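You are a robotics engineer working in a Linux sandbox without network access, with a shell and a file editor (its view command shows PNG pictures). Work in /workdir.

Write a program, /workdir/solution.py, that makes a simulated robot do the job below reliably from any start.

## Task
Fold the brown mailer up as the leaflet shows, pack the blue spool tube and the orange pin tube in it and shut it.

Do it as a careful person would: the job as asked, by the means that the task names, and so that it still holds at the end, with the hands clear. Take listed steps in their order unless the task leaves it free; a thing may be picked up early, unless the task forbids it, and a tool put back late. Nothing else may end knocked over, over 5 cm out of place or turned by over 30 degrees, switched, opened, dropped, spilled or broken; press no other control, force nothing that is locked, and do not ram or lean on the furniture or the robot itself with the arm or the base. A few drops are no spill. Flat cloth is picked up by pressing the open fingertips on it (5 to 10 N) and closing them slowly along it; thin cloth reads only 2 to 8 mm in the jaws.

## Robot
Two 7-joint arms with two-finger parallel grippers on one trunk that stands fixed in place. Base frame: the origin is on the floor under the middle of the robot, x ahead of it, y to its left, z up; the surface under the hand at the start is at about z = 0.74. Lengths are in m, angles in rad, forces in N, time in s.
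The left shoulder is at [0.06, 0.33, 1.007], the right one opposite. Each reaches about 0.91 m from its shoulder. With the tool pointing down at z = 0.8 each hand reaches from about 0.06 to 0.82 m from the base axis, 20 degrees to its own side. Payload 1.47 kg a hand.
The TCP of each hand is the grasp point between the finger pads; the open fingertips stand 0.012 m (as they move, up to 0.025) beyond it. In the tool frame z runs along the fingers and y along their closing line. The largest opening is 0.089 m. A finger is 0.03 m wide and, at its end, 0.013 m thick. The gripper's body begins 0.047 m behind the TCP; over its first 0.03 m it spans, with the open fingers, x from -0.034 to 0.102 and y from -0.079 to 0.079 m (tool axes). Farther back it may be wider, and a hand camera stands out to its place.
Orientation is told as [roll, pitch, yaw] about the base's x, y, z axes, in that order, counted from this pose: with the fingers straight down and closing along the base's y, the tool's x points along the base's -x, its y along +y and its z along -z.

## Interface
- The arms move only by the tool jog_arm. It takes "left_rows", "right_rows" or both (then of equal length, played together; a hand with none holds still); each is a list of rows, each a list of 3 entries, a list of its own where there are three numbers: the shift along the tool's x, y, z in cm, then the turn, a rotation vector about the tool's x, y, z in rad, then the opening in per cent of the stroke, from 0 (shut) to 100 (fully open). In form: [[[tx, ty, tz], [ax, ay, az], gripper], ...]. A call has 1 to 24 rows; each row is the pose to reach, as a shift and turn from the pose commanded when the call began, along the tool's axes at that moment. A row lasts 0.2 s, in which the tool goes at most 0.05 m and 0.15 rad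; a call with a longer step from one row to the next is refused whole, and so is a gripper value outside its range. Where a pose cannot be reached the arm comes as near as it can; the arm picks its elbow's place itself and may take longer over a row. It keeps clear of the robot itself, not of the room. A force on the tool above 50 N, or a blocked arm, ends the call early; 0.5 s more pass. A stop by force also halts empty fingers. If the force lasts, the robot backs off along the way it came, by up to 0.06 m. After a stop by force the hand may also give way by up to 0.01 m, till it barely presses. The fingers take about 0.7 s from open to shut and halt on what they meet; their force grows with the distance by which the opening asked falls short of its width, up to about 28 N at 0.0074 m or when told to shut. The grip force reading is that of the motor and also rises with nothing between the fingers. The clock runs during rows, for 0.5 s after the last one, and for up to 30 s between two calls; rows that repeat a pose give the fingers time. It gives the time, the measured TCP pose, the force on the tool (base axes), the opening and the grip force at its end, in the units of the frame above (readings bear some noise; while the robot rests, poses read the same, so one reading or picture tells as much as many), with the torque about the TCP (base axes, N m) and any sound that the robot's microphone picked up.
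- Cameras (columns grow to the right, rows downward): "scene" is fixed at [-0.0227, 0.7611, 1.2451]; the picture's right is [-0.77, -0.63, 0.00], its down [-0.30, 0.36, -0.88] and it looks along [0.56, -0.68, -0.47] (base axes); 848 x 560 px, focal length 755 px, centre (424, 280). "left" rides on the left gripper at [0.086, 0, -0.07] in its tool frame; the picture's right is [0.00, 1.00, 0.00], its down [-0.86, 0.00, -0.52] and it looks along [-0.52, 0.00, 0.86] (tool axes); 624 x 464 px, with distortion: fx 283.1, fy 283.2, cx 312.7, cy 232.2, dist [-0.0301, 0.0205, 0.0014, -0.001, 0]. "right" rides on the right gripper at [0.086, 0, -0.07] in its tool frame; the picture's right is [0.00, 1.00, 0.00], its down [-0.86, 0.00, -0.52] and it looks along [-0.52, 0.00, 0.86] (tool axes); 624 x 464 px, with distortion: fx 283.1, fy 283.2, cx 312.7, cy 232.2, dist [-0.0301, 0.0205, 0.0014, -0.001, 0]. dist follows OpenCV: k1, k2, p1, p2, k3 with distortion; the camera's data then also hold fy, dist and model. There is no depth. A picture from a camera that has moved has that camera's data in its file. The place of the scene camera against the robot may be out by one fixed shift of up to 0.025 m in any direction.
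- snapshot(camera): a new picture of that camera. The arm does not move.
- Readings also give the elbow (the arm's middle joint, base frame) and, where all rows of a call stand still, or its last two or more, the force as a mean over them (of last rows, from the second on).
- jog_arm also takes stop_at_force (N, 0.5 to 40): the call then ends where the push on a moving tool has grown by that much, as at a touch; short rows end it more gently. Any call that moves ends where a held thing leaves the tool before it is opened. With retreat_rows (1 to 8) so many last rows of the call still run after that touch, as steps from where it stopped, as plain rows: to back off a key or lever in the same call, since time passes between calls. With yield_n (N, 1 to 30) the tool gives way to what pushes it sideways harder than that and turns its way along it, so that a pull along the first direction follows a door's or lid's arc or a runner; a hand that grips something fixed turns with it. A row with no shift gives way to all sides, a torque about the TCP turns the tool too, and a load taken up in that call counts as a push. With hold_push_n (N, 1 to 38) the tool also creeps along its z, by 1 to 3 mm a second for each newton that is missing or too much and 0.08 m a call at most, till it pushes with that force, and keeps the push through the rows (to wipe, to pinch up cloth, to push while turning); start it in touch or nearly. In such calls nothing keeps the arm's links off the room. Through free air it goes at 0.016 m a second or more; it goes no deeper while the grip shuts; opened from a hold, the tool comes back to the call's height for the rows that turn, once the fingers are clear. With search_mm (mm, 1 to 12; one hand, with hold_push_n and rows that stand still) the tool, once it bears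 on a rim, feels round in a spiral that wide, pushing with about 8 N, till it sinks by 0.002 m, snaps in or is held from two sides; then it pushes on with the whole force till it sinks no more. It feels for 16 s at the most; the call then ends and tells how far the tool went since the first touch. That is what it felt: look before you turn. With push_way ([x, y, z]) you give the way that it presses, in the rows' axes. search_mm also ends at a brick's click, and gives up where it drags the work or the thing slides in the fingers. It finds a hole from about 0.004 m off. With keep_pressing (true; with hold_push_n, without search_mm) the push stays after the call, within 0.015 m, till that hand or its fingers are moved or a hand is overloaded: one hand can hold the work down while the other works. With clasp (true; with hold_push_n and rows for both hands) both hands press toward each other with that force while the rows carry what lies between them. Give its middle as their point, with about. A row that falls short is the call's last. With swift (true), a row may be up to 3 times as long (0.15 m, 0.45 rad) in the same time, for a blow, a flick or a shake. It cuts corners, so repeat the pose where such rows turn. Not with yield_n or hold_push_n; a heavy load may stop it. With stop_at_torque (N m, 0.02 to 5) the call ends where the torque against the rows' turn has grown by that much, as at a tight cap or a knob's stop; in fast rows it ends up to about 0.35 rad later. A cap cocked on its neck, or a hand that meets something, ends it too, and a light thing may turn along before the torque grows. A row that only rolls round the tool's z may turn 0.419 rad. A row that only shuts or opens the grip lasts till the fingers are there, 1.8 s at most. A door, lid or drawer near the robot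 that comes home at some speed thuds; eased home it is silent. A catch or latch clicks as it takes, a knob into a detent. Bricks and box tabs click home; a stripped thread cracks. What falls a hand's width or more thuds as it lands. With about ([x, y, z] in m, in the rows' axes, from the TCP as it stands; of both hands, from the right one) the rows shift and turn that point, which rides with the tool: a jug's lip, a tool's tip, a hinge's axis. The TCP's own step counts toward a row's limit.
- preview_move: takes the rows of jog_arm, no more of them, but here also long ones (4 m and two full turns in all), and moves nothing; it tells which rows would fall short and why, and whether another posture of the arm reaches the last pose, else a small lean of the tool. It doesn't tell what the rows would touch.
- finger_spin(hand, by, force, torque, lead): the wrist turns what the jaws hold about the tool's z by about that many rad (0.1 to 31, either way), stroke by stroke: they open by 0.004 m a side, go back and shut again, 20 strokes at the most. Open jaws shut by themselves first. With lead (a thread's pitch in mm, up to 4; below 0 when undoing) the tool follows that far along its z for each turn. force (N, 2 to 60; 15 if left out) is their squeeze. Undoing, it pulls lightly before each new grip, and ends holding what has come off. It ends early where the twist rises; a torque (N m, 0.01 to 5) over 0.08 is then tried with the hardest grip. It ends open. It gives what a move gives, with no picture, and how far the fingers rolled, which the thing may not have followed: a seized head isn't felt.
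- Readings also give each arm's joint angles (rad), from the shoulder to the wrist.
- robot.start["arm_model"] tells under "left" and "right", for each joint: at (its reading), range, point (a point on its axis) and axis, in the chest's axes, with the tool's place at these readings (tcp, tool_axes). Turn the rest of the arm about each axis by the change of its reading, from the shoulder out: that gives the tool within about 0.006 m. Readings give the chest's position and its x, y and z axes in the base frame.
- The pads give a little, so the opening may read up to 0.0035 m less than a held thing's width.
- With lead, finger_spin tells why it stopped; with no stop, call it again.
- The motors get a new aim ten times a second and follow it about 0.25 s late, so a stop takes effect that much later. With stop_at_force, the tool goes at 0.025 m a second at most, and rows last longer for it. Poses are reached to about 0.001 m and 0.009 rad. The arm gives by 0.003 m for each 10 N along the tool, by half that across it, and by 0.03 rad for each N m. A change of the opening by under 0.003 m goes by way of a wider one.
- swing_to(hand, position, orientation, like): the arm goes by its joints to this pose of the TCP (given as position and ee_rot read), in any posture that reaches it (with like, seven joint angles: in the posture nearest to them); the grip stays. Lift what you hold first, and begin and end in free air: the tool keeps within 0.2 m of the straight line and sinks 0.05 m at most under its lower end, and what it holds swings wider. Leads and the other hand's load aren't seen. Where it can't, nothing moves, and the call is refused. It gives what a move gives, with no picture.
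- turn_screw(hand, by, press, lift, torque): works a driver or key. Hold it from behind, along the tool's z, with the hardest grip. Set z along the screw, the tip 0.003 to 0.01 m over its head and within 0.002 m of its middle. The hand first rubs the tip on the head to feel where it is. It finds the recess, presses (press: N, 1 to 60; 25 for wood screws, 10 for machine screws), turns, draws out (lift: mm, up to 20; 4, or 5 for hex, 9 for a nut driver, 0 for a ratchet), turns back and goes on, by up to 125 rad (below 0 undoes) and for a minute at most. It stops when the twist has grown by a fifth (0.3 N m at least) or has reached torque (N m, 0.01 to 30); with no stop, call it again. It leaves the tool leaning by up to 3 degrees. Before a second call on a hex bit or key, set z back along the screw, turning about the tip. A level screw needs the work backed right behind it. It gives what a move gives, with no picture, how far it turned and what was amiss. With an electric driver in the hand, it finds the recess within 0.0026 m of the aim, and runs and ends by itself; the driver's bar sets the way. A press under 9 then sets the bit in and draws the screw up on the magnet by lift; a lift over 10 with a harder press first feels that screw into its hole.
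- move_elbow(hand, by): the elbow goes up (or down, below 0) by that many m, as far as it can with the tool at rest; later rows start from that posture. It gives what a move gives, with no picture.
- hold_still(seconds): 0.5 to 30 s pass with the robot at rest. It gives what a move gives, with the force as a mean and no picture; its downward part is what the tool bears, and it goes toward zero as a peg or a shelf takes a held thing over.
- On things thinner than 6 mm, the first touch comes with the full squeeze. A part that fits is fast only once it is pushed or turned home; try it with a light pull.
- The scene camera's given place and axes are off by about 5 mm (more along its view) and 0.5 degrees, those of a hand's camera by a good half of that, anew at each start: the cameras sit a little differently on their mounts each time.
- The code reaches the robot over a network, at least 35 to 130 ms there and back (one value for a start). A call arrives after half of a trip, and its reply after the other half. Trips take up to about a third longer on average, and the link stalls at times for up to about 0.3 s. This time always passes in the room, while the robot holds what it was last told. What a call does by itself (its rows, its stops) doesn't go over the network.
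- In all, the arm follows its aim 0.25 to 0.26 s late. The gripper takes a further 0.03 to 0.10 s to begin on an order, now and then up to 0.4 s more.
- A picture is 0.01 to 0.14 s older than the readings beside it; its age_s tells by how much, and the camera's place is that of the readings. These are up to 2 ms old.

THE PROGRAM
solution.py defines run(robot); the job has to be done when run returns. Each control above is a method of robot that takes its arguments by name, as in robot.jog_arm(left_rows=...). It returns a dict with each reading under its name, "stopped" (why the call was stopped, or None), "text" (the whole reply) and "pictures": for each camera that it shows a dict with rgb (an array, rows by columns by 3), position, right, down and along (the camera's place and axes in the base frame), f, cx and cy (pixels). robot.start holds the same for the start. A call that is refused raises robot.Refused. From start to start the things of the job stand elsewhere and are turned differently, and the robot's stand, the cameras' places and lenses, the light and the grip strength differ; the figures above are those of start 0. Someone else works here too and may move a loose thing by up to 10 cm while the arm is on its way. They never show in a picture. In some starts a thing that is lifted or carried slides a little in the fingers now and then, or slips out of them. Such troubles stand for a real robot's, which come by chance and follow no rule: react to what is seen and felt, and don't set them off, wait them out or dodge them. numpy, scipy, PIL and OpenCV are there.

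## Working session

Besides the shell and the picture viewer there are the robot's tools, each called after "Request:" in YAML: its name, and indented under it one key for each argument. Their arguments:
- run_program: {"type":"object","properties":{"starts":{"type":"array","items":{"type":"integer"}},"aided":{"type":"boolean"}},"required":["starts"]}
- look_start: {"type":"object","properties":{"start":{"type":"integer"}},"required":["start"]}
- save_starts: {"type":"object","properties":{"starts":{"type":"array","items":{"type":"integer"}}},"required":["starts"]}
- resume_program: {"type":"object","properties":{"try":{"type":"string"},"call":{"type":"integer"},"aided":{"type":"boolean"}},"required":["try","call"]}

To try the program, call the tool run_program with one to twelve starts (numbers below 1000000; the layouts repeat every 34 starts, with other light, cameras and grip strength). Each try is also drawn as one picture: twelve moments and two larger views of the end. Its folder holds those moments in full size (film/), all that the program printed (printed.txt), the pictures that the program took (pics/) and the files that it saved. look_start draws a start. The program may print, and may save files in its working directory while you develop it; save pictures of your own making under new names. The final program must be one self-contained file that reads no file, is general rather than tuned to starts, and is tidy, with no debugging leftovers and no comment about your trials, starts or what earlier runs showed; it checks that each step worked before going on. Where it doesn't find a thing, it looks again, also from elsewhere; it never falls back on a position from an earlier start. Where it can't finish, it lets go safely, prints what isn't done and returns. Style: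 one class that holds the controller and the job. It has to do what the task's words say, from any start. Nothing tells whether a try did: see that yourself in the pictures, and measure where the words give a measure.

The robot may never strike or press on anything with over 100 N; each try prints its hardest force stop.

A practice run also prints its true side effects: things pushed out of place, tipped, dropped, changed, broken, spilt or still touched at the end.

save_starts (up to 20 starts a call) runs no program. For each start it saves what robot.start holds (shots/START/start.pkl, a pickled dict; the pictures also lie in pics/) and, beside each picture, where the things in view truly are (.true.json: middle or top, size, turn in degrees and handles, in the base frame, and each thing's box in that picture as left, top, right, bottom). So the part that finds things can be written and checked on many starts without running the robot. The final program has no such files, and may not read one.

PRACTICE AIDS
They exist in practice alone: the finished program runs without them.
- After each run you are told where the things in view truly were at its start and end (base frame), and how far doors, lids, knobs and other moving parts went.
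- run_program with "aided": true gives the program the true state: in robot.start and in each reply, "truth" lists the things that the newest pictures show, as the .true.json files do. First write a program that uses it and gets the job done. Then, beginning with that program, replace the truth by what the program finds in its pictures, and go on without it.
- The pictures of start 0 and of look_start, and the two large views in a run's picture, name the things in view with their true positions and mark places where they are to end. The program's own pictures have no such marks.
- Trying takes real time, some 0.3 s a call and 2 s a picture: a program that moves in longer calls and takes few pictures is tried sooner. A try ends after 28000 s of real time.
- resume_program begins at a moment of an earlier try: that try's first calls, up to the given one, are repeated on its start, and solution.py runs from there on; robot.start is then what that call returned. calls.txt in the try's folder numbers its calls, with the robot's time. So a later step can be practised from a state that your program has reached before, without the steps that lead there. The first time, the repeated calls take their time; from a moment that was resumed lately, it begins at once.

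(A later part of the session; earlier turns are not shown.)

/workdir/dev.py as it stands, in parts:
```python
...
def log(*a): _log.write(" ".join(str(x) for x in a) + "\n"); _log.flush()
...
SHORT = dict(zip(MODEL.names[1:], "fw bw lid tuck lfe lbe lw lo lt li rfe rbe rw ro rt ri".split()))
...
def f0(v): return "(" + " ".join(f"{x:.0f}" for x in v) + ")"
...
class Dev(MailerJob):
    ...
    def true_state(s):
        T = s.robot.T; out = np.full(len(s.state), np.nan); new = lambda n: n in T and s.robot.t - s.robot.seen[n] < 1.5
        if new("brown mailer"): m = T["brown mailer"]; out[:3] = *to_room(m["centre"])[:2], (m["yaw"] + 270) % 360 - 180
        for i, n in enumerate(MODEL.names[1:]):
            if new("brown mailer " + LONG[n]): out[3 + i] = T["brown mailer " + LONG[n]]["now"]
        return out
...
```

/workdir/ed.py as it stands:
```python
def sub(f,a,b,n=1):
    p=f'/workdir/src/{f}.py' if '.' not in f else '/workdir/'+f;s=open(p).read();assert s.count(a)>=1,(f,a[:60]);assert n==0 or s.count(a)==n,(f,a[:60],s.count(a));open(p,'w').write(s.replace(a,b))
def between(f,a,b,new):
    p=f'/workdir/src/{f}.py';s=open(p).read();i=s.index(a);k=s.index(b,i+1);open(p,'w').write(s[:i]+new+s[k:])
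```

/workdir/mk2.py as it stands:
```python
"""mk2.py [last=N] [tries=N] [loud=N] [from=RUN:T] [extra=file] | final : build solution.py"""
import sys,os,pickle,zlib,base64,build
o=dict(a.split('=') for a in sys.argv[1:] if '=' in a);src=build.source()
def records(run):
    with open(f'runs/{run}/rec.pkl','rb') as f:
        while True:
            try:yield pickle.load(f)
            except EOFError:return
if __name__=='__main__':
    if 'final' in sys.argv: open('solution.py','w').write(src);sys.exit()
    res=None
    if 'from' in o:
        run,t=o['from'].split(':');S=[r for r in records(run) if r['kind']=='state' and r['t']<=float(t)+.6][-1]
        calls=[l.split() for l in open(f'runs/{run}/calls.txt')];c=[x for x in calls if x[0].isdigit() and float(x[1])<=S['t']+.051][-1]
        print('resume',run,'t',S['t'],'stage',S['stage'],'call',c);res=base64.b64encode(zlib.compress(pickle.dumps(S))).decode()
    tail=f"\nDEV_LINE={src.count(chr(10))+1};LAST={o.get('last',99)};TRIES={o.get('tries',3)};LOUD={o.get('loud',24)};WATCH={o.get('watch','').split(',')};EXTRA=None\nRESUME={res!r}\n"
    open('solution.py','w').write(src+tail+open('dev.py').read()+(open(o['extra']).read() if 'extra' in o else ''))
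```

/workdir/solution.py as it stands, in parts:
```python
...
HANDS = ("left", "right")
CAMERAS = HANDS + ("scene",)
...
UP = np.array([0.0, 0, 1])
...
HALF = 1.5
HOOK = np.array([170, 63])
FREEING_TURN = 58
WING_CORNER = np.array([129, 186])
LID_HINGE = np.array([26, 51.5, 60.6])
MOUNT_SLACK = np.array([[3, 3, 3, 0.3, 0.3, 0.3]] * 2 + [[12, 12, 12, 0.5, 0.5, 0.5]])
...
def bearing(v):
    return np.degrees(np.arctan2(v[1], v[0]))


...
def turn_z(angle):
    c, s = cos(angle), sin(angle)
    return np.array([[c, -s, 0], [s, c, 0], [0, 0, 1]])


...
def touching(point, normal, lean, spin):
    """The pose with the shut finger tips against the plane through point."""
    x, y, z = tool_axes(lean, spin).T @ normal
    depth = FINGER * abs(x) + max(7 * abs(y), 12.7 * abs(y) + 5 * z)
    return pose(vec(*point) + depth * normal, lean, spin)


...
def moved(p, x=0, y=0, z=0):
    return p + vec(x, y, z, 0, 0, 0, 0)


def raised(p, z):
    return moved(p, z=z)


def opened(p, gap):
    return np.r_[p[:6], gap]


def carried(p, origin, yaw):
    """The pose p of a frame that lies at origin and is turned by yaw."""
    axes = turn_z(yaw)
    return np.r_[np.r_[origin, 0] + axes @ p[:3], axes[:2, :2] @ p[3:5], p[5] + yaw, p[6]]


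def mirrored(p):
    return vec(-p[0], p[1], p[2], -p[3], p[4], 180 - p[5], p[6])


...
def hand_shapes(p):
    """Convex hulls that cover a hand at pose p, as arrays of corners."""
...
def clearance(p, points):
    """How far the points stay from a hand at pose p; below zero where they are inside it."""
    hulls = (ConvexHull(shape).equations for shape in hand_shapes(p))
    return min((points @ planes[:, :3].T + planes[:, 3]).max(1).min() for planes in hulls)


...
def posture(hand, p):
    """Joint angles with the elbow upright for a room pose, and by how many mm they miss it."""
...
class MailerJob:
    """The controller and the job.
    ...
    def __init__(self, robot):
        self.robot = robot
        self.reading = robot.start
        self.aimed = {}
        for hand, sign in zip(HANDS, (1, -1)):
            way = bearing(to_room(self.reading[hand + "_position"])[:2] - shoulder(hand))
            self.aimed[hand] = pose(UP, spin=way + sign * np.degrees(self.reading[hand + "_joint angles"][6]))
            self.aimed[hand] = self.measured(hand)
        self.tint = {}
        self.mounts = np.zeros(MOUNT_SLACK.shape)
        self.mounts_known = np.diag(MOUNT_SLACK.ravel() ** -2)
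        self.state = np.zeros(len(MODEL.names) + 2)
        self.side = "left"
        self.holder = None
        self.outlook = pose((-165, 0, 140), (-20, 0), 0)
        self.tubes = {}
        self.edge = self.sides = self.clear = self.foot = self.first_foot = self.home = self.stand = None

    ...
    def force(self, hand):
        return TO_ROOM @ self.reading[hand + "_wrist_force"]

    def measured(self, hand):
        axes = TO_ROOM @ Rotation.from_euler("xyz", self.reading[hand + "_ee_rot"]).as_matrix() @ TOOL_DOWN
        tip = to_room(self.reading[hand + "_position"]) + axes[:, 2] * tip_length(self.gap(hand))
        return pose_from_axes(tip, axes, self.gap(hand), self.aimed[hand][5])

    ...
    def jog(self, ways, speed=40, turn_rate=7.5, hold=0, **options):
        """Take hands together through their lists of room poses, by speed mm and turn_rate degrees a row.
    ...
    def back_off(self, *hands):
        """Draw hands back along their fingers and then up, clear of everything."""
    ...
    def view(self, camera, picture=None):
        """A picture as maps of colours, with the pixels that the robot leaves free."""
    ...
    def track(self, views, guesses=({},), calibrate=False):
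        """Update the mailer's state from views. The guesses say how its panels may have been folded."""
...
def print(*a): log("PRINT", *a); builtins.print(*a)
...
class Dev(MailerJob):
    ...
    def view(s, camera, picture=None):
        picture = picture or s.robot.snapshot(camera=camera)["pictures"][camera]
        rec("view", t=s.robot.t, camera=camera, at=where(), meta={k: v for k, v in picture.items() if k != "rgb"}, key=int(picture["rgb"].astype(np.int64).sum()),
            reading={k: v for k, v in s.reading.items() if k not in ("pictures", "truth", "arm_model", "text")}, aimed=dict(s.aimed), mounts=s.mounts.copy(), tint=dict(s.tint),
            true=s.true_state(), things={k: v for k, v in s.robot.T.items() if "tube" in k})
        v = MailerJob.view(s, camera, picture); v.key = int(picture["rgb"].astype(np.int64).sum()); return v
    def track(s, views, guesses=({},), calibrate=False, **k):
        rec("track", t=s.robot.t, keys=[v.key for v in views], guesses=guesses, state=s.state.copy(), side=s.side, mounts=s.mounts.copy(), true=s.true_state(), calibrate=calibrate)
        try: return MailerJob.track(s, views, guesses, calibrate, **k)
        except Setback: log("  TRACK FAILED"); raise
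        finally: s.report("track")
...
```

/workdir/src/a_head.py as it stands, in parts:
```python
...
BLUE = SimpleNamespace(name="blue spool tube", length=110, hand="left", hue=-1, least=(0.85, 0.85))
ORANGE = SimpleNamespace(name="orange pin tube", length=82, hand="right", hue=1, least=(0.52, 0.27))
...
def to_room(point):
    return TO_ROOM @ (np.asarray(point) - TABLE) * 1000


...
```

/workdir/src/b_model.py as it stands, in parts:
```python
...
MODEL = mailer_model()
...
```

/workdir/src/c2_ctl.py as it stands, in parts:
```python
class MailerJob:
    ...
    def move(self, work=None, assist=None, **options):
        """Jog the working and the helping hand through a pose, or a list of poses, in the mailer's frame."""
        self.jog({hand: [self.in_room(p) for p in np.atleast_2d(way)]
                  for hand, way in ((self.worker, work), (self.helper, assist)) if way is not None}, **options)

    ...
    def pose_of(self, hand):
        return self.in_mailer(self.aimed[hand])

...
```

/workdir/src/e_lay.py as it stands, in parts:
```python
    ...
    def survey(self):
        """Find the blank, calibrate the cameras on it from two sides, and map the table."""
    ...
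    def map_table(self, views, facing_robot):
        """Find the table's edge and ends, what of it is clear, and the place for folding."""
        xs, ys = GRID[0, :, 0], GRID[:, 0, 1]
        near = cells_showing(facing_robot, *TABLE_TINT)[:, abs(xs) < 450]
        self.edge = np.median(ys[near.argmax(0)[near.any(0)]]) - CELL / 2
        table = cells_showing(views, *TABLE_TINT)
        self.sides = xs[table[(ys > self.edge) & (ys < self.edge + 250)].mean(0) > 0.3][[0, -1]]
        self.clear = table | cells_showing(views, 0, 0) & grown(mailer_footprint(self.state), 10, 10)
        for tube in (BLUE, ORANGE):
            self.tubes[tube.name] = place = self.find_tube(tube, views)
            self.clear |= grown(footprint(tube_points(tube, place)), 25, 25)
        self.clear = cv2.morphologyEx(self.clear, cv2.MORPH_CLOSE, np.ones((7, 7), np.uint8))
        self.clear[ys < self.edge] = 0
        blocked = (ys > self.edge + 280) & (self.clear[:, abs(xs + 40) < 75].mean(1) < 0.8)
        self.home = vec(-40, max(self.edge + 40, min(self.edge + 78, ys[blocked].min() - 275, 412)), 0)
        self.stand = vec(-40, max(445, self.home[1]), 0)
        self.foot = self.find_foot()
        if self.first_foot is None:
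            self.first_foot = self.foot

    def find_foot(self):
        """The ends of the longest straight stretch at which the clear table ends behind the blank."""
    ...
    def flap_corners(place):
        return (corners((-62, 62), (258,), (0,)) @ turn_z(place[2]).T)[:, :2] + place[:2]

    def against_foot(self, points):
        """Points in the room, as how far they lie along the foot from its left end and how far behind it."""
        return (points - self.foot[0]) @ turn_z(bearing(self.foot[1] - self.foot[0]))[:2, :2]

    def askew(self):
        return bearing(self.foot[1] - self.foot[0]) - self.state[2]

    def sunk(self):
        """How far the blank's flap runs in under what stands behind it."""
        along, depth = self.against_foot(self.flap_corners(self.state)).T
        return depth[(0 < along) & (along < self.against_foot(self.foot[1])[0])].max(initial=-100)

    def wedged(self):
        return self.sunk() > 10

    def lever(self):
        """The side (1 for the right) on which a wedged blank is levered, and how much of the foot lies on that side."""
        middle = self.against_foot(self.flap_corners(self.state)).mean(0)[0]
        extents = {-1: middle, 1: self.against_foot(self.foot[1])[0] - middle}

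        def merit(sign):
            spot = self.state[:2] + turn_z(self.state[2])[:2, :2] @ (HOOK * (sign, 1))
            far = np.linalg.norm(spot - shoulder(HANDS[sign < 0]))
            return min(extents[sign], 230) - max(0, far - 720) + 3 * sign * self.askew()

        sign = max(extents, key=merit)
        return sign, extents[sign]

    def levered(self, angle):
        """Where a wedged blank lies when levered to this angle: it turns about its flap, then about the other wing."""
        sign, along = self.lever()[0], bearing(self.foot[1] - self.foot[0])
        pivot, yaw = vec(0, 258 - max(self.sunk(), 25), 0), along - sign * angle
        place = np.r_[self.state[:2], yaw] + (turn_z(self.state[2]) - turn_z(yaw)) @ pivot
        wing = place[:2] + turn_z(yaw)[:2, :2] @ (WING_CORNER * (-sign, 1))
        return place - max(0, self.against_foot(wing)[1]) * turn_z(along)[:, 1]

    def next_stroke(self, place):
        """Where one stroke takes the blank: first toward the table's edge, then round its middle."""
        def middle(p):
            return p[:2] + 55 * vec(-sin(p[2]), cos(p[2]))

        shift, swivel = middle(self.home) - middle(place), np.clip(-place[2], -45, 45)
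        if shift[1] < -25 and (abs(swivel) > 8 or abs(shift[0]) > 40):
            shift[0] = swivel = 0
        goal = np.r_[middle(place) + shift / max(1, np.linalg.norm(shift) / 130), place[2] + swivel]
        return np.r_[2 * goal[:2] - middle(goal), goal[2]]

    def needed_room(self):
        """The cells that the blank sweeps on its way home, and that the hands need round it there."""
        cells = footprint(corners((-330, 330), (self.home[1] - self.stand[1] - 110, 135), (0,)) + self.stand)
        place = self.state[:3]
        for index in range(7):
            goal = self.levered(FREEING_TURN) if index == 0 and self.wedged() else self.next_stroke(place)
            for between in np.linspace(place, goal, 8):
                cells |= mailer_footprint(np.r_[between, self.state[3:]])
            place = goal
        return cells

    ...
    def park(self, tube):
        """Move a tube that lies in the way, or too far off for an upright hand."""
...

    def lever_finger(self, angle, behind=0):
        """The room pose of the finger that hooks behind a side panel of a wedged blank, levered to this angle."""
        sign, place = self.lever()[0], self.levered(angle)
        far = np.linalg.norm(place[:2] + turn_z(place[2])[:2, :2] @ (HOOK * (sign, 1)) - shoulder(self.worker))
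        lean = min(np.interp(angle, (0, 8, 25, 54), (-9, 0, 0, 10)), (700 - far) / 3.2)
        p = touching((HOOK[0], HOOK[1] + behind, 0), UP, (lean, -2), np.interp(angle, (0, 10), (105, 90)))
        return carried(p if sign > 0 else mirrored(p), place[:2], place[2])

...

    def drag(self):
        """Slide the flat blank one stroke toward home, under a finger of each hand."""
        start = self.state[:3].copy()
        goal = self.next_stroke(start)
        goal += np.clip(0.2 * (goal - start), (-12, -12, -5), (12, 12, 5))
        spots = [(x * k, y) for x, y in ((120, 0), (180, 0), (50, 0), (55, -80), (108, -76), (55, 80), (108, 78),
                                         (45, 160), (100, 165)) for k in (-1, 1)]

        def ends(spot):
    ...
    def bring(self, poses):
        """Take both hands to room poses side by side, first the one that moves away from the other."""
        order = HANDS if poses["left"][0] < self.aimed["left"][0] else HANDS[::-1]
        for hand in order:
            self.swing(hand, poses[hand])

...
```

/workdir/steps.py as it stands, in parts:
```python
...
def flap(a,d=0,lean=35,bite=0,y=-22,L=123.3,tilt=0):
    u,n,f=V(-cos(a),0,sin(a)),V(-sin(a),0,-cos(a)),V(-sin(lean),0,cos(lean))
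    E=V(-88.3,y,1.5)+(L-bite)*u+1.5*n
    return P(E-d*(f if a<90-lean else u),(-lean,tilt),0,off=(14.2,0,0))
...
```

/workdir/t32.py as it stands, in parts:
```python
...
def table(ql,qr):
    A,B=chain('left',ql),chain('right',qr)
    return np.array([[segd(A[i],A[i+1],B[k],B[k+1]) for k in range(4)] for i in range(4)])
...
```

View /workdir/view/m.png

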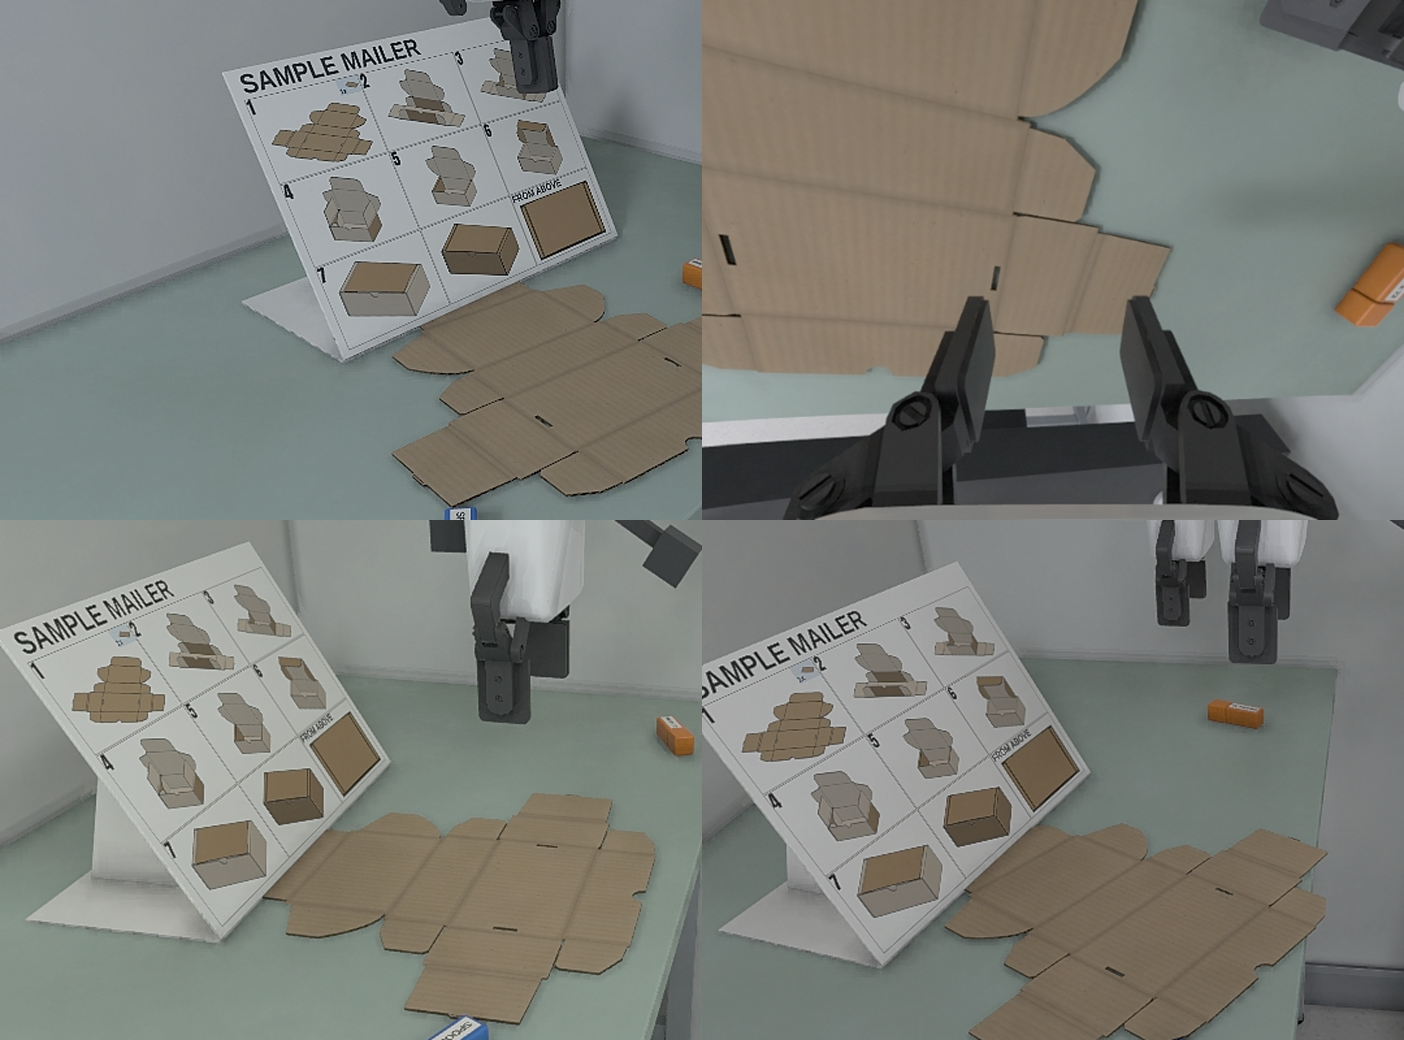

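```bash
cd /workdir; for r in runs/06[3-9]_*; do echo "$r $(grep -E ' start B' $r/log.txt | sed 's/[lr]F.*//') | $(grep -m1 PRY $r/log.txt) | $(grep -A1 -m1 PRY $r/log.txt | tail -1 | cut -c1-60)"; done; cat src/b_model.py | head -60
```

```text
runs/063_start0  | PRY 8 9 (1, np.float64(250.7340274220873)) sunk 46 |   track 93 (-90.2 465.3 -3.3) err(-0.2 -1.7 -0.3) sh0.86
runs/063_start14  | PRY 8 9 (1, np.float64(275.0329750131634)) sunk 21 |   track 70 (36.3 497.6 3.7) err(1.3 -0.4 -0.3) tilt1 sh0.90
runs/063_start22  | PRY 8 9 (1, np.float64(211.3410934695824)) sunk 47 |   track 88 (-112.0 490.6 -10.6) err(-1.0 0.6 0.4) sh0.86
runs/063_start34  | PRY 8 9 (1, np.float64(247.26708453379828)) sunk 47 |   track 95 (-89.4 468.0 -2.8) err(-1.4 -1.0 0.2) sh0.86
runs/063_start56  | PRY 8 9 (1, np.float64(205.93068384244938)) sunk 45 |   track 94 (-110.9 487.6 -11.1) err(1.1 -0.4 -0.1) sh0.86
runs/064_start0  | PRY -1 sunk 45 |   track 94 (-101.6 467.8 -5.8) err(0.4 -1.2 0.2) sh0.97
runs/064_start14  | PRY 1 sunk 22 |   track 68 (30.6 498.6 2.7) err(0.6 -0.4 -0.3) tilt1 sh0.92
runs/064_start22    t16 start B (-183 482 -30) L (-45 782 -11) rel 19 fl 41 5 wg -6 old  | PRY -1 sunk 46 |   track 87 (-121.9 492.6 -13.8) err(0.1 0.6 0.2) sh0.98
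runs/064_start48  | PRY 1 sunk 22 |   track 72 (30.7 500.7 2.9) err(0.7 0.7 -0.1) tilt1 sh0.92
runs/065_start0  | PRY -1 sunk 45 |   track 130 (-98.3 460.8 -4.9) err(0.7 -1.2 0.1) sh0.98
runs/065_start14  | PRY 1 sunk 22 |   track 70 (28.3 491.8 2.2) err(1.3 -0.2 0.2) tilt1 sh0.92
runs/065_start22    t19 start B (-182 484 -29) L (-45 782 -11) rel 18 fl 44 10 wg -5 old  | PRY -1 sunk 48 |   track 90 (-119.4 484.1 -12.6) err(-0.4 1.1 0.4) sh0.98
runs/065_start34    t22 start B (-119 457 -11) L (-31 764 -4) rel 7 fl 51 37 wg -16 old  | PRY -1 sunk 47 |   track 92 (-100.3 461.5 -4.9) err(-0.3 -0.5 0.1) sh0.98
runs/066_start0  | PRY -1 sunk 46 |   track 91 (-96.9 460.6 -4.7) err(1.1 -1.4 0.3) sh0.98
runs/066_start14  | PRY 1 sunk 22 |   track 68 (28.1 491.8 2.2) err(1.1 -0.2 0.2) tilt1 sh0.93
runs/066_start22    t18 start B (-182 483 -30) L (-45 782 -11) rel 19 fl 42 7 wg -5 old  | PRY -1 sunk 48 |   track 90 (-118.9 483.9 -12.5) err(-0.9 0.9 0.5) sh0.98
runs/067_start0  | PRY (1, np.float64(250.82567600599867)) sunk 46 |   track 96 (-93.4 462.7 -3.8) err(0.6 -1.3 0.2) sh0.88
runs/067_start14  | PRY (1, np.float64(274.88576477408327)) sunk 22 |   track 71 (31.4 493.6 2.7) err(1.4 -0.4 -0.3) tilt1 sh0.91
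runs/067_start22    t16 start B (-183 482 -30) L (-45 782 -11) rel 19 fl 41 5 wg -6 old  | PRY (1, np.float64(211.49013573857923)) sunk 46 |   track 89 (-114.9 486.4 -11.7) err(-0.9 0.4 0.3) sh0.88
runs/068_start0  | PRY (1, np.float64(246.13894696094877)) sunk 46 |   track 94 (-96.5 460.8 -4.5) err(0.5 -2.2 -0.5) sh0.89
runs/068_start14  | PRY (1, np.float64(279.78912503789917)) sunk 22 |   track 71 (31.7 493.7 2.7) err(1.7 -0.3 -0.3) tilt1 sh0.91
runs/068_start22    t16 start B (-183 482 -30) L (-45 782 -11) rel 19 fl 41 5 wg -6 old  | PRY (1, np.float64(211.9428248803143)) sunk 48 |   track 89 (-117.2 486.7 -12.0) err(-1.2 0.7 0.0) sh0.89
runs/069_start0  | PRY (1, np.float64(250.7940358038215)) sunk 46 |   track 94 (-93.2 463.1 -3.8) err(0.8 -1.9 0.2) sh0.89
runs/069_start14  | PRY (1, np.float64(275.1705420293234)) sunk 22 |   track 95 (30.9 493.2 2.6) err(1.9 -0.8 -0.4) tilt1 sh0.91
runs/069_start22    t16 start B (-183 482 -30) L (-45 782 -11) rel 19 fl 41 5 wg -6 old  | PRY (1, np.float64(177.73338445308477)) sunk 47 |   track 86 (-116.6 486.9 -12.0) err(-0.6 0.9 0.0) sh0.89

# The mailer: panels of card, each hinged to its parent along its own x axis

def both_halves(*half):
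    return list(half) + [(-x, y) for x, y in half[::-1]]


def mailer_panels():
    """name: (parent, middle of the hinge on the parent, bearing of the hinge, outline)."""
    ear = [(3.3, 0), (3.3, 46), (6, 47.9), (40.5, 47.9), (54.6, 23), (56.4, 0)]
    wing = [(1.5, 0), (3, 8.5), (13.5, 25), (32, 41.7), (45, 49.8), (75.5, 49.8), (93, 0)]
    panels = {
        "floor": (None, (0, 0), 0, both_halves((88.3, -51.5), (88.3, 51.5))),
        "front": ("floor", (0, -51.5), 180, both_halves((85, 0), (85, 58.4), (11, 58.4), (8, 52), (3, 48.4))),
        "back": ("floor", (0, 51.5), 0, both_halves((85, 0), (85, 59.1))),
        "lid": ("back", (0, 59.1), 0, both_halves((77, 0), (77, 99.4))),
        "flap": ("lid", (0, 99.4), 0, both_halves((71.8, 0), (71.6, 33), (66, 45.3), (55, 52.6))),
    }
    for side, k in (("left", -1), ("right", 1)):
        for name, parent, x, outline in (("front ear", "front", -85 * k, ear),
                                         ("back ear", "back", 85 * k, ear), ("wing", "lid", 77 * k, wing)):
            sign = -np.sign(x)
            panels[f"{side} {name}"] = (parent, (x, 0), 90 * sign, [(a * sign, b) for a, b in outline])
        panels[f"{side} outer"] = ("floor", (88.3 * k, 0), -90 * k, both_halves((52.8, 0), (52.8, 59)))
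        panels[f"{side} top"] = (f"{side} outer", (0, 59), 0, both_halves((48.6, 0), (48.6, 6.7)))
        panels[f"{side} inner"] = (f"{side} top", (0, 6.7), 0, both_halves((48.4, 0), (45.6, 57.6), (10, 57.6), (7, 60.2)))
    return panels


def mailer_model():
    """The panels as masks, with points along their edges and over their faces."""
    panels = mailer_panels()
    names = list(panels)
    masks = np.zeros((len(names), 400, 400), np.uint8)
    carries = np.eye(len(names), dtype=bool)
    edges, faces = [], []
    for index, (parent, _, _, outline) in enumerate(panels.values()):
        outline = np.array(outline, np.float32)
        if cv2.contourArea(outline, True) < 0:
            outline = outline[::-1]
        cv2.fillPoly(masks[index], [np.round((outline + (100, 80)) * 32).astype(np.int32)], 1, shift=4)
        if parent:
            carries[index] |= carries[names.index(parent)]
        for a, b in zip(outline, np.roll(outline, -1, 0)):
            length = np.linalg.norm(b - a)
            count = round(length / 6)
            edges += [(index, *(a + (b - a) * (i + 0.5) / count), *((b - a) / length)) for i in range(count)]
        faces += [(index, x, y) for x in range(-77, 78, 22) for y in range(-35, 100, 22)
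                  if cv2.pointPolygonTest(outline, (x, y), True) > 4]
    edges, faces = np.array(edges), np.array(faces)
    return SimpleNamespace(panels=panels, names=names, masks=masks, carries=carries,
                           edge_panel=edges[:, 0].astype(int), edge=edges[:, 1:3], edge_way=edges[:, 3:],
                           face_panel=faces[:, 0].astype(int), face=faces[:, 1:])


MODEL = mailer_model()


def panel_frames(state):
    """Origins and axes of all panels. A state is X, Y, yaw and the fold of each further panel."""
```

```bash
cd /workdir && cat ed.py && cat > /tmp/e70.py <<'E'
from ed import *
between('e_lay', '    def lever(self):', '    def next_stroke(self, place):', '')
sub('e_lay', '''        for index in range(7):
            goal = self.levered(FREEING_TURN) if index == 0 and self.wedged() else self.next_stroke(place)
''', '''        for _ in range(6):
            goal = self.next_stroke(place)
''')
between('e_lay', '    def lever_finger(self', '    def drag(self):', '''    def prying_ways(self):
        """Ways of room poses on which the fingers slip in behind the wings of a wedged blank and draw it out.

        The hands then rock upright, so that their sides hold back the board that has caught the flap.
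        """
        along = bearing(self.foot[1] - self.foot[0])
        middle = self.against_foot(self.flap_corners(self.state)).mean(0)[0]
        origin = self.foot[0] + middle * turn_z(along)[:2, 0]
        x = np.interp(self.sunk(), (25, 45), (93, 108))
        stations = [touching((-out, -before, 0), UP, (-3, lean), spin) for out, before, lean, spin in (
            (160, 28, -20, 109), (160, 5, -20, 109), (x + 16, 5, -20, 113), (x, 12, -9, 123), (95, 53, 4, 96), (95, 75, 2, 96))]
        way = np.concatenate([np.linspace(a, b, count, endpoint=False)
                              for a, b, count in zip(stations, stations[1:], (12, 24, 48, 120, 12))])
        return {"left": [carried(p, origin, along) for p in way], "right": [carried(mirrored(p), origin, along) for p in way]}

    def pry(self):
        """Draw a wedged blank out by both its wings."""
        self.bring({hand: moved(way[0], 0, -30, 110) for hand, way in self.prying_ways().items()})
        self.track([self.view(camera) for camera in CAMERAS])
        ways = self.prying_ways()
        self.jog({hand: [raised(way[0], 12)] for hand, way in ways.items()}, hold=1)
        self.jog({hand: [raised(way[0], -3)] for hand, way in ways.items()}, speed=6, hold=1)
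        self.draw_out(ways)
        self.jog({hand: [self.measured(hand), moved(self.measured(hand), 0, -15, 25)] for hand in HANDS}, speed=10)
        self.back_off(*HANDS)

    def draw_out(self, ways):
        """Take both hands along their ways as fast as the strain allows, with the finger tips kept on the table."""
        index = 0
        for _ in range(400):
            twists = {hand: np.linalg.norm(self.reading[hand + "_wrist_torque"][:2]) for hand in HANDS}
            strain = max(max(twists[hand] / 2.8, np.linalg.norm(self.force(hand)[:2]) / 24) for hand in HANDS)
            index = max(0, index + np.clip(10 * (1 - strain), -2, 4))
            if index >= len(ways["left"]):
                return
            steps = {}
            for hand, way in ways.items():
                error = way[int(index)] - self.measured(hand)
                error[2] = 0.55 * (self.force(hand)[2] - 10 - 5 * twists[hand])
                steps[hand] = [opened(self.aimed[hand] + np.clip(0.7 * error, -8, 8), 0)]
            self.jog(steps, speed=8, turn_rate=3, hold=2)

''')
sub('e_lay', '''        self.foot = self.find_foot()
        if self.first_foot is None:
            self.first_foot = self.foot
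''', '''        self.foot = self.find_foot()
''')
sub('c2_ctl', 'self.foot = self.first_foot = ', 'self.foot = ')
sub('a_head', '''HOOK = np.array([170, 63])
FREEING_TURN = 58
WING_CORNER = np.array([129, 186])
''', '')
E
PYTHONPATH=. python3 /tmp/e70.py && grep -n "range(6)\|range(7)" src_058/e_lay.py && python3 mk2.py final && cat > t36.py <<'E'
import numpy as np, importlib, types
import solution as S
np.set_printoptions(precision=1,suppress=True,linewidth=200)
for name,B,L in (('0',(-95,462,-4),(-31,764,-4)),('14',(28,492,2.2),(71,827,3)),('22',(-117,487,-12),(-45,782,-11))):
    j=S.MailerJob.__new__(S.MailerJob); j.state=np.r_[B,np.zeros(16)]
    R=S.turn_z(L[2])[:2,:2]; j.foot=np.array([np.array(L[:2])+R@(x,-96.5) for x in(-210,210)])
    W=j.prying_ways(); print(name,'sunk',round(j.sunk()),'extent',j.against_foot(j.flap_corners(j.state)).mean(0))
    for i in (0,12,36,60,84,114,144,174,203,215):
        l,r=W['left'][i],W['right'][i]
        pts=np.concatenate(S.hand_shapes(r)); cl=S.clearance(l,pts)
        sh=S.hand_shapes(l); out=[]
        for k in (2,3,5,8):
            f=j.against_foot(sh[k][:,:2]); d=f[:,1]-0.7*sh[k][:,2]; out.append((round(d.max()),round(f[d.argmax(),0])))
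        print(i,'hands',round(cl),'cam/finger/knuckles into board,along',out,'miss',[round(S.posture(h,W[h][i])[1],1) for h in S.HANDS], 'j7',[round(S.posture(h,W[h][i])[0][6],2) for h in S.HANDS])
E
python3 t36.py
```

```text
def sub(f,a,b,n=1):
    p=f'/workdir/src/{f}.py' if '.' not in f else '/workdir/'+f;s=open(p).read();assert s.count(a)>=1,(f,a[:60]);assert n==0 or s.count(a)==n,(f,a[:60],s.count(a));open(p,'w').write(s.replace(a,b))
def between(f,a,b,new):
    p=f'/workdir/src/{f}.py';s=open(p).read();i=s.index(a);k=s.index(b,i+1);open(p,'w').write(s[:i]+new+s[k:])
66:        for _ in range(7):
0 sunk 49 extent [167.2  48.8]
0 hands 143 cam/finger/knuckles into board,along [(-53, -18), (-19, 14), (-81, 84), (-107, -46)] miss [np.float64(0.0), np.float64(0.0)] j7 [np.float64(0.31), np.float64(1.2)]
12 hands 143 cam/finger/knuckles into board,along [(-30, -18), (4, 14), (-58, 84), (-84, -46)] miss [np.float64(0.0), np.float64(0.0)] j7 [np.float64(0.32), np.float64(1.13)]
36 hands 80 cam/finger/knuckles into board,along [(-31, 11), (4, 49), (-54, 117), (-86, -9)] miss [np.float64(0.0), np.float64(0.0)] j7 [np.float64(0.53), np.float64(1.25)]
60 hands 68 cam/finger/knuckles into board,along [(-19, 10), (4, 56), (-42, 121), (-88, 0)] miss [np.float64(0.0), np.float64(0.0)] j7 [np.float64(0.6), np.float64(1.19)]
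84 hands 57 cam/finger/knuckles into board,along [(-8, 10), (4, 62), (-29, 125), (-90, 9)] miss [np.float64(0.0), np.float64(0.0)] j7 [np.float64(0.69), np.float64(1.18)]
114 hands 47 cam/finger/knuckles into board,along [(-5, 25), (-6, 67), (-41, 134), (-92, 10)] miss [np.float64(0.0), np.float64(0.0)] j7 [np.float64(0.57), np.float64(1.03)]
144 hands 37 cam/finger/knuckles into board,along [(-2, 40), (-16, 73), (-54, 142), (-94, 12)] miss [np.float64(0.0), np.float64(0.0)] j7 [np.float64(0.45), np.float64(0.88)]
174 hands 28 cam/finger/knuckles into board,along [(-2, 56), (-27, 78), (-68, 149), (-94, 15)] miss [np.float64(0.0), np.float64(0.0)] j7 [np.float64(0.33), np.float64(0.75)]
203 hands 21 cam/finger/knuckles into board,along [(-2, 72), (-37, 83), (-83, 155), (-94, 18)] miss [np.float64(0.0), np.float64(0.0)] j7 [np.float64(0.22), np.float64(0.62)]
215 hands 21 cam/finger/knuckles into board,along [(-28, 72), (-58, 84), (-106, 155), (-116, 18)] miss [np.float64(0.0), np.float64(0.0)] j7 [np.float64(0.22), np.float64(0.64)]
14 sunk 23 extent [153.1  22.2]
0 hands 143 cam/finger/knuckles into board,along [(-53, -32), (-19, 0), (-81, 70), (-107, -60)] miss [np.float64(0.0), np.float64(0.0)] j7 [np.float64(0.89), np.float64(0.54)]
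12 hands 143 cam/finger/knuckles into board,along [(-30, -32), (4, 0), (-58, 70), (-84, -60)] miss [np.float64(0.0), np.float64(0.0)] j7 [np.float64(0.84), np.float64(0.52)]
36 hands 53 cam/finger/knuckles into board,along [(-31, 12), (4, 50), (-54, 118), (-86, -8)] miss [np.float64(0.0), np.float64(0.0)] j7 [np.float64(1.01), np.float64(0.73)]
60 hands 41 cam/finger/knuckles into board,along [(-19, 11), (4, 56), (-42, 122), (-88, 1)] miss [np.float64(0.0), np.float64(0.0)] j7 [np.float64(1.0), np.float64(0.77)]
84 hands 31 cam/finger/knuckles into board,along [(-8, 10), (4, 63), (-29, 126), (-90, 10)] miss [np.float64(0.0), np.float64(0.0)] j7 [np.float64(1.03), np.float64(0.83)]
114 hands 27 cam/finger/knuckles into board,along [(-5, 22), (-6, 65), (-41, 131), (-92, 8)] miss [np.float64(0.0), np.float64(0.0)] j7 [np.float64(0.89), np.float64(0.7)]
144 hands 23 cam/finger/knuckles into board,along [(-2, 34), (-16, 66), (-54, 136), (-94, 6)] miss [np.float64(0.0), np.float64(0.0)] j7 [np.float64(0.75), np.float64(0.57)]
174 hands 21 cam/finger/knuckles into board,along [(-2, 46), (-27, 68), (-68, 139), (-94, 4)] miss [np.float64(0.0), np.float64(0.0)] j7 [np.float64(0.61), np.float64(0.44)]
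203 hands 21 cam/finger/knuckles into board,along [(-2, 58), (-37, 69), (-83, 141), (-94, 4)] miss [np.float64(0.0), np.float64(0.0)] j7 [np.float64(0.49), np.float64(0.32)]
215 hands 21 cam/finger/knuckles into board,along [(-28, 58), (-58, 69), (-106, 141), (-116, 4)] miss [np.float64(0.0), np.float64(0.0)] j7 [np.float64(0.5), np.float64(0.33)]
22 sunk 52 extent [200.1  51.1]
0 hands 143 cam/finger/knuckles into board,along [(-53, 15), (-19, 47), (-81, 117), (-107, -13)] miss [np.float64(0.0), np.float64(0.0)] j7 [np.float64(0.07), np.float64(1.39)]
12 hands 143 cam/finger/knuckles into board,along [(-30, 15), (4, 47), (-58, 117), (-84, -13)] miss [np.float64(0.0), np.float64(0.0)] j7 [np.float64(0.1), np.float64(1.32)]
36 hands 80 cam/finger/knuckles into board,along [(-31, 44), (4, 82), (-54, 150), (-86, 23)] miss [np.float64(0.0), np.float64(0.0)] j7 [np.float64(0.28), np.float64(1.42)]
60 hands 68 cam/finger/knuckles into board,along [(-19, 43), (4, 88), (-42, 154), (-88, 33)] miss [np.float64(0.0), np.float64(0.0)] j7 [np.float64(0.42), np.float64(1.34)]
84 hands 57 cam/finger/knuckles into board,along [(-8, 42), (4, 95), (-29, 158), (-90, 42)] miss [np.float64(0.0), np.float64(0.0)] j7 [np.float64(0.54), np.float64(1.32)]
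114 hands 47 cam/finger/knuckles into board,along [(-5, 58), (-6, 100), (-41, 167), (-92, 43)] miss [np.float64(0.0), np.float64(0.0)] j7 [np.float64(0.43), np.float64(1.16)]
144 hands 37 cam/finger/knuckles into board,along [(-2, 73), (-16, 106), (-54, 175), (-94, 45)] miss [np.float64(0.0), np.float64(0.0)] j7 [np.float64(0.32), np.float64(1.01)]
174 hands 28 cam/finger/knuckles into board,along [(-2, 89), (-27, 111), (-68, 182), (-94, 48)] miss [np.float64(0.0), np.float64(0.0)] j7 [np.float64(0.21), np.float64(0.86)]
203 hands 21 cam/finger/knuckles into board,along [(-2, 105), (-37, 116), (-83, 188), (-94, 51)] miss [np.float64(0.0), np.float64(0.0)] j7 [np.float64(0.11), np.float64(0.73)]
215 hands 21 cam/finger/knuckles into board,along [(-28, 105), (-58, 116), (-106, 188), (-116, 51)] miss [np.float64(0.0), np.float64(0.0)] j7 [np.float64(0.1), np.float64(0.76)]
```

```bash
cd /workdir && PYTHONPATH=. python3 -c "
from ed import *
sub('e_lay','for _ in range(6):\n            goal = self.next_stroke','for _ in range(7):\n            goal = self.next_stroke')" && cat > x8.py <<'E'

def _leaf(s, tag=""):
    L = s.robot.T.get("leaflet"); t = s.true_state()
    txt = ""
    if L and s.robot.t - s.robot.seen["leaflet"] < .1:
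        c = to_room(L["centre"]); a = L["yaw"] + 90
        foot = c[:2] + turn_z(a)[:2, :2] @ (0, -96.5); D = lambda p: (turn_z(-a)[:2, :2] @ (t[:2] + turn_z(t[2])[:2, :2] @ p - foot))[1]
        txt = "L" + f0(np.r_[c[:2], a]) + " fl %.0f %.0f" % (D((-55, 262)), D((55, 262)))
    def hand(h):
        m = s.measured(h); k = 1 if h == "right" else -1
        return f"{h[0]}F{f0(s.force(h) @ turn_z(t[2]) * (k, 1, 1))} T{np.linalg.norm(s.reading[h + '_wrist_torque'][:2]):.1f} {f0(((m[:3] - np.r_[t[:2], 0]) @ turn_z(t[2]) * (k, 1, 1))[:2])} z{m[2] - touching((0, 0, 0), UP, m[3:5], m[5])[2]:.1f} a{m[4]:.0f}"
    log(f"t{s.robot.t:.0f} {tag} B{f0(t[:3])}", txt, *map(hand, HANDS), *(f"{SHORT[n]}={a:.0f}" for n, a in zip(MODEL.names[1:], t[3:]) if abs(a) > 3.5))
def _jog(s, *a, **k):
    MailerJob.jog(s, *a, **k); f = sys._getframe(1)
    if f.f_code.co_name == "draw_out":
        s.n = getattr(s, "n", 0) + 1; i = f.f_locals["index"]
        if s.n % 4 == 0:
            for c in ("scene", "left"): s.robot.snapshot(camera=c)
            _leaf(s, "i%.0f" % i)
Dev.jog = _jog
def EXTRA(s):
    s.move(*(opened(s.pose_of(h), 0) for h in (s.worker, s.helper)))
    s.survey(); _leaf(s, "start")
    for tube in (BLUE, ORANGE): s.park(tube)
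    s.survey()
    for _ in range(2):
        log("PRY sunk %.0f askew %.1f" % (s.sunk(), s.askew()))
        try: s.pry()
        except Setback as e: log("  SETBACK", str(e)[:60]); s.back_off(*HANDS)
        s.survey(); _leaf(s, "after sunk %.0f" % s.sunk())
        if s.sunk() < 0: log("FREE"); break
E
python3 mk2.py last=1 extra=x8.py loud=60; cat pl2.sh
```

```text
grep -v "tube\|edge\|^> \|survey\|  track" runs/$1/log.txt | sed -f f.sed | sed 's/  */ /g; s/\.[0-9]\([ )]\)/\1/g' | cut -c1-165 | head -${2:-60}
```

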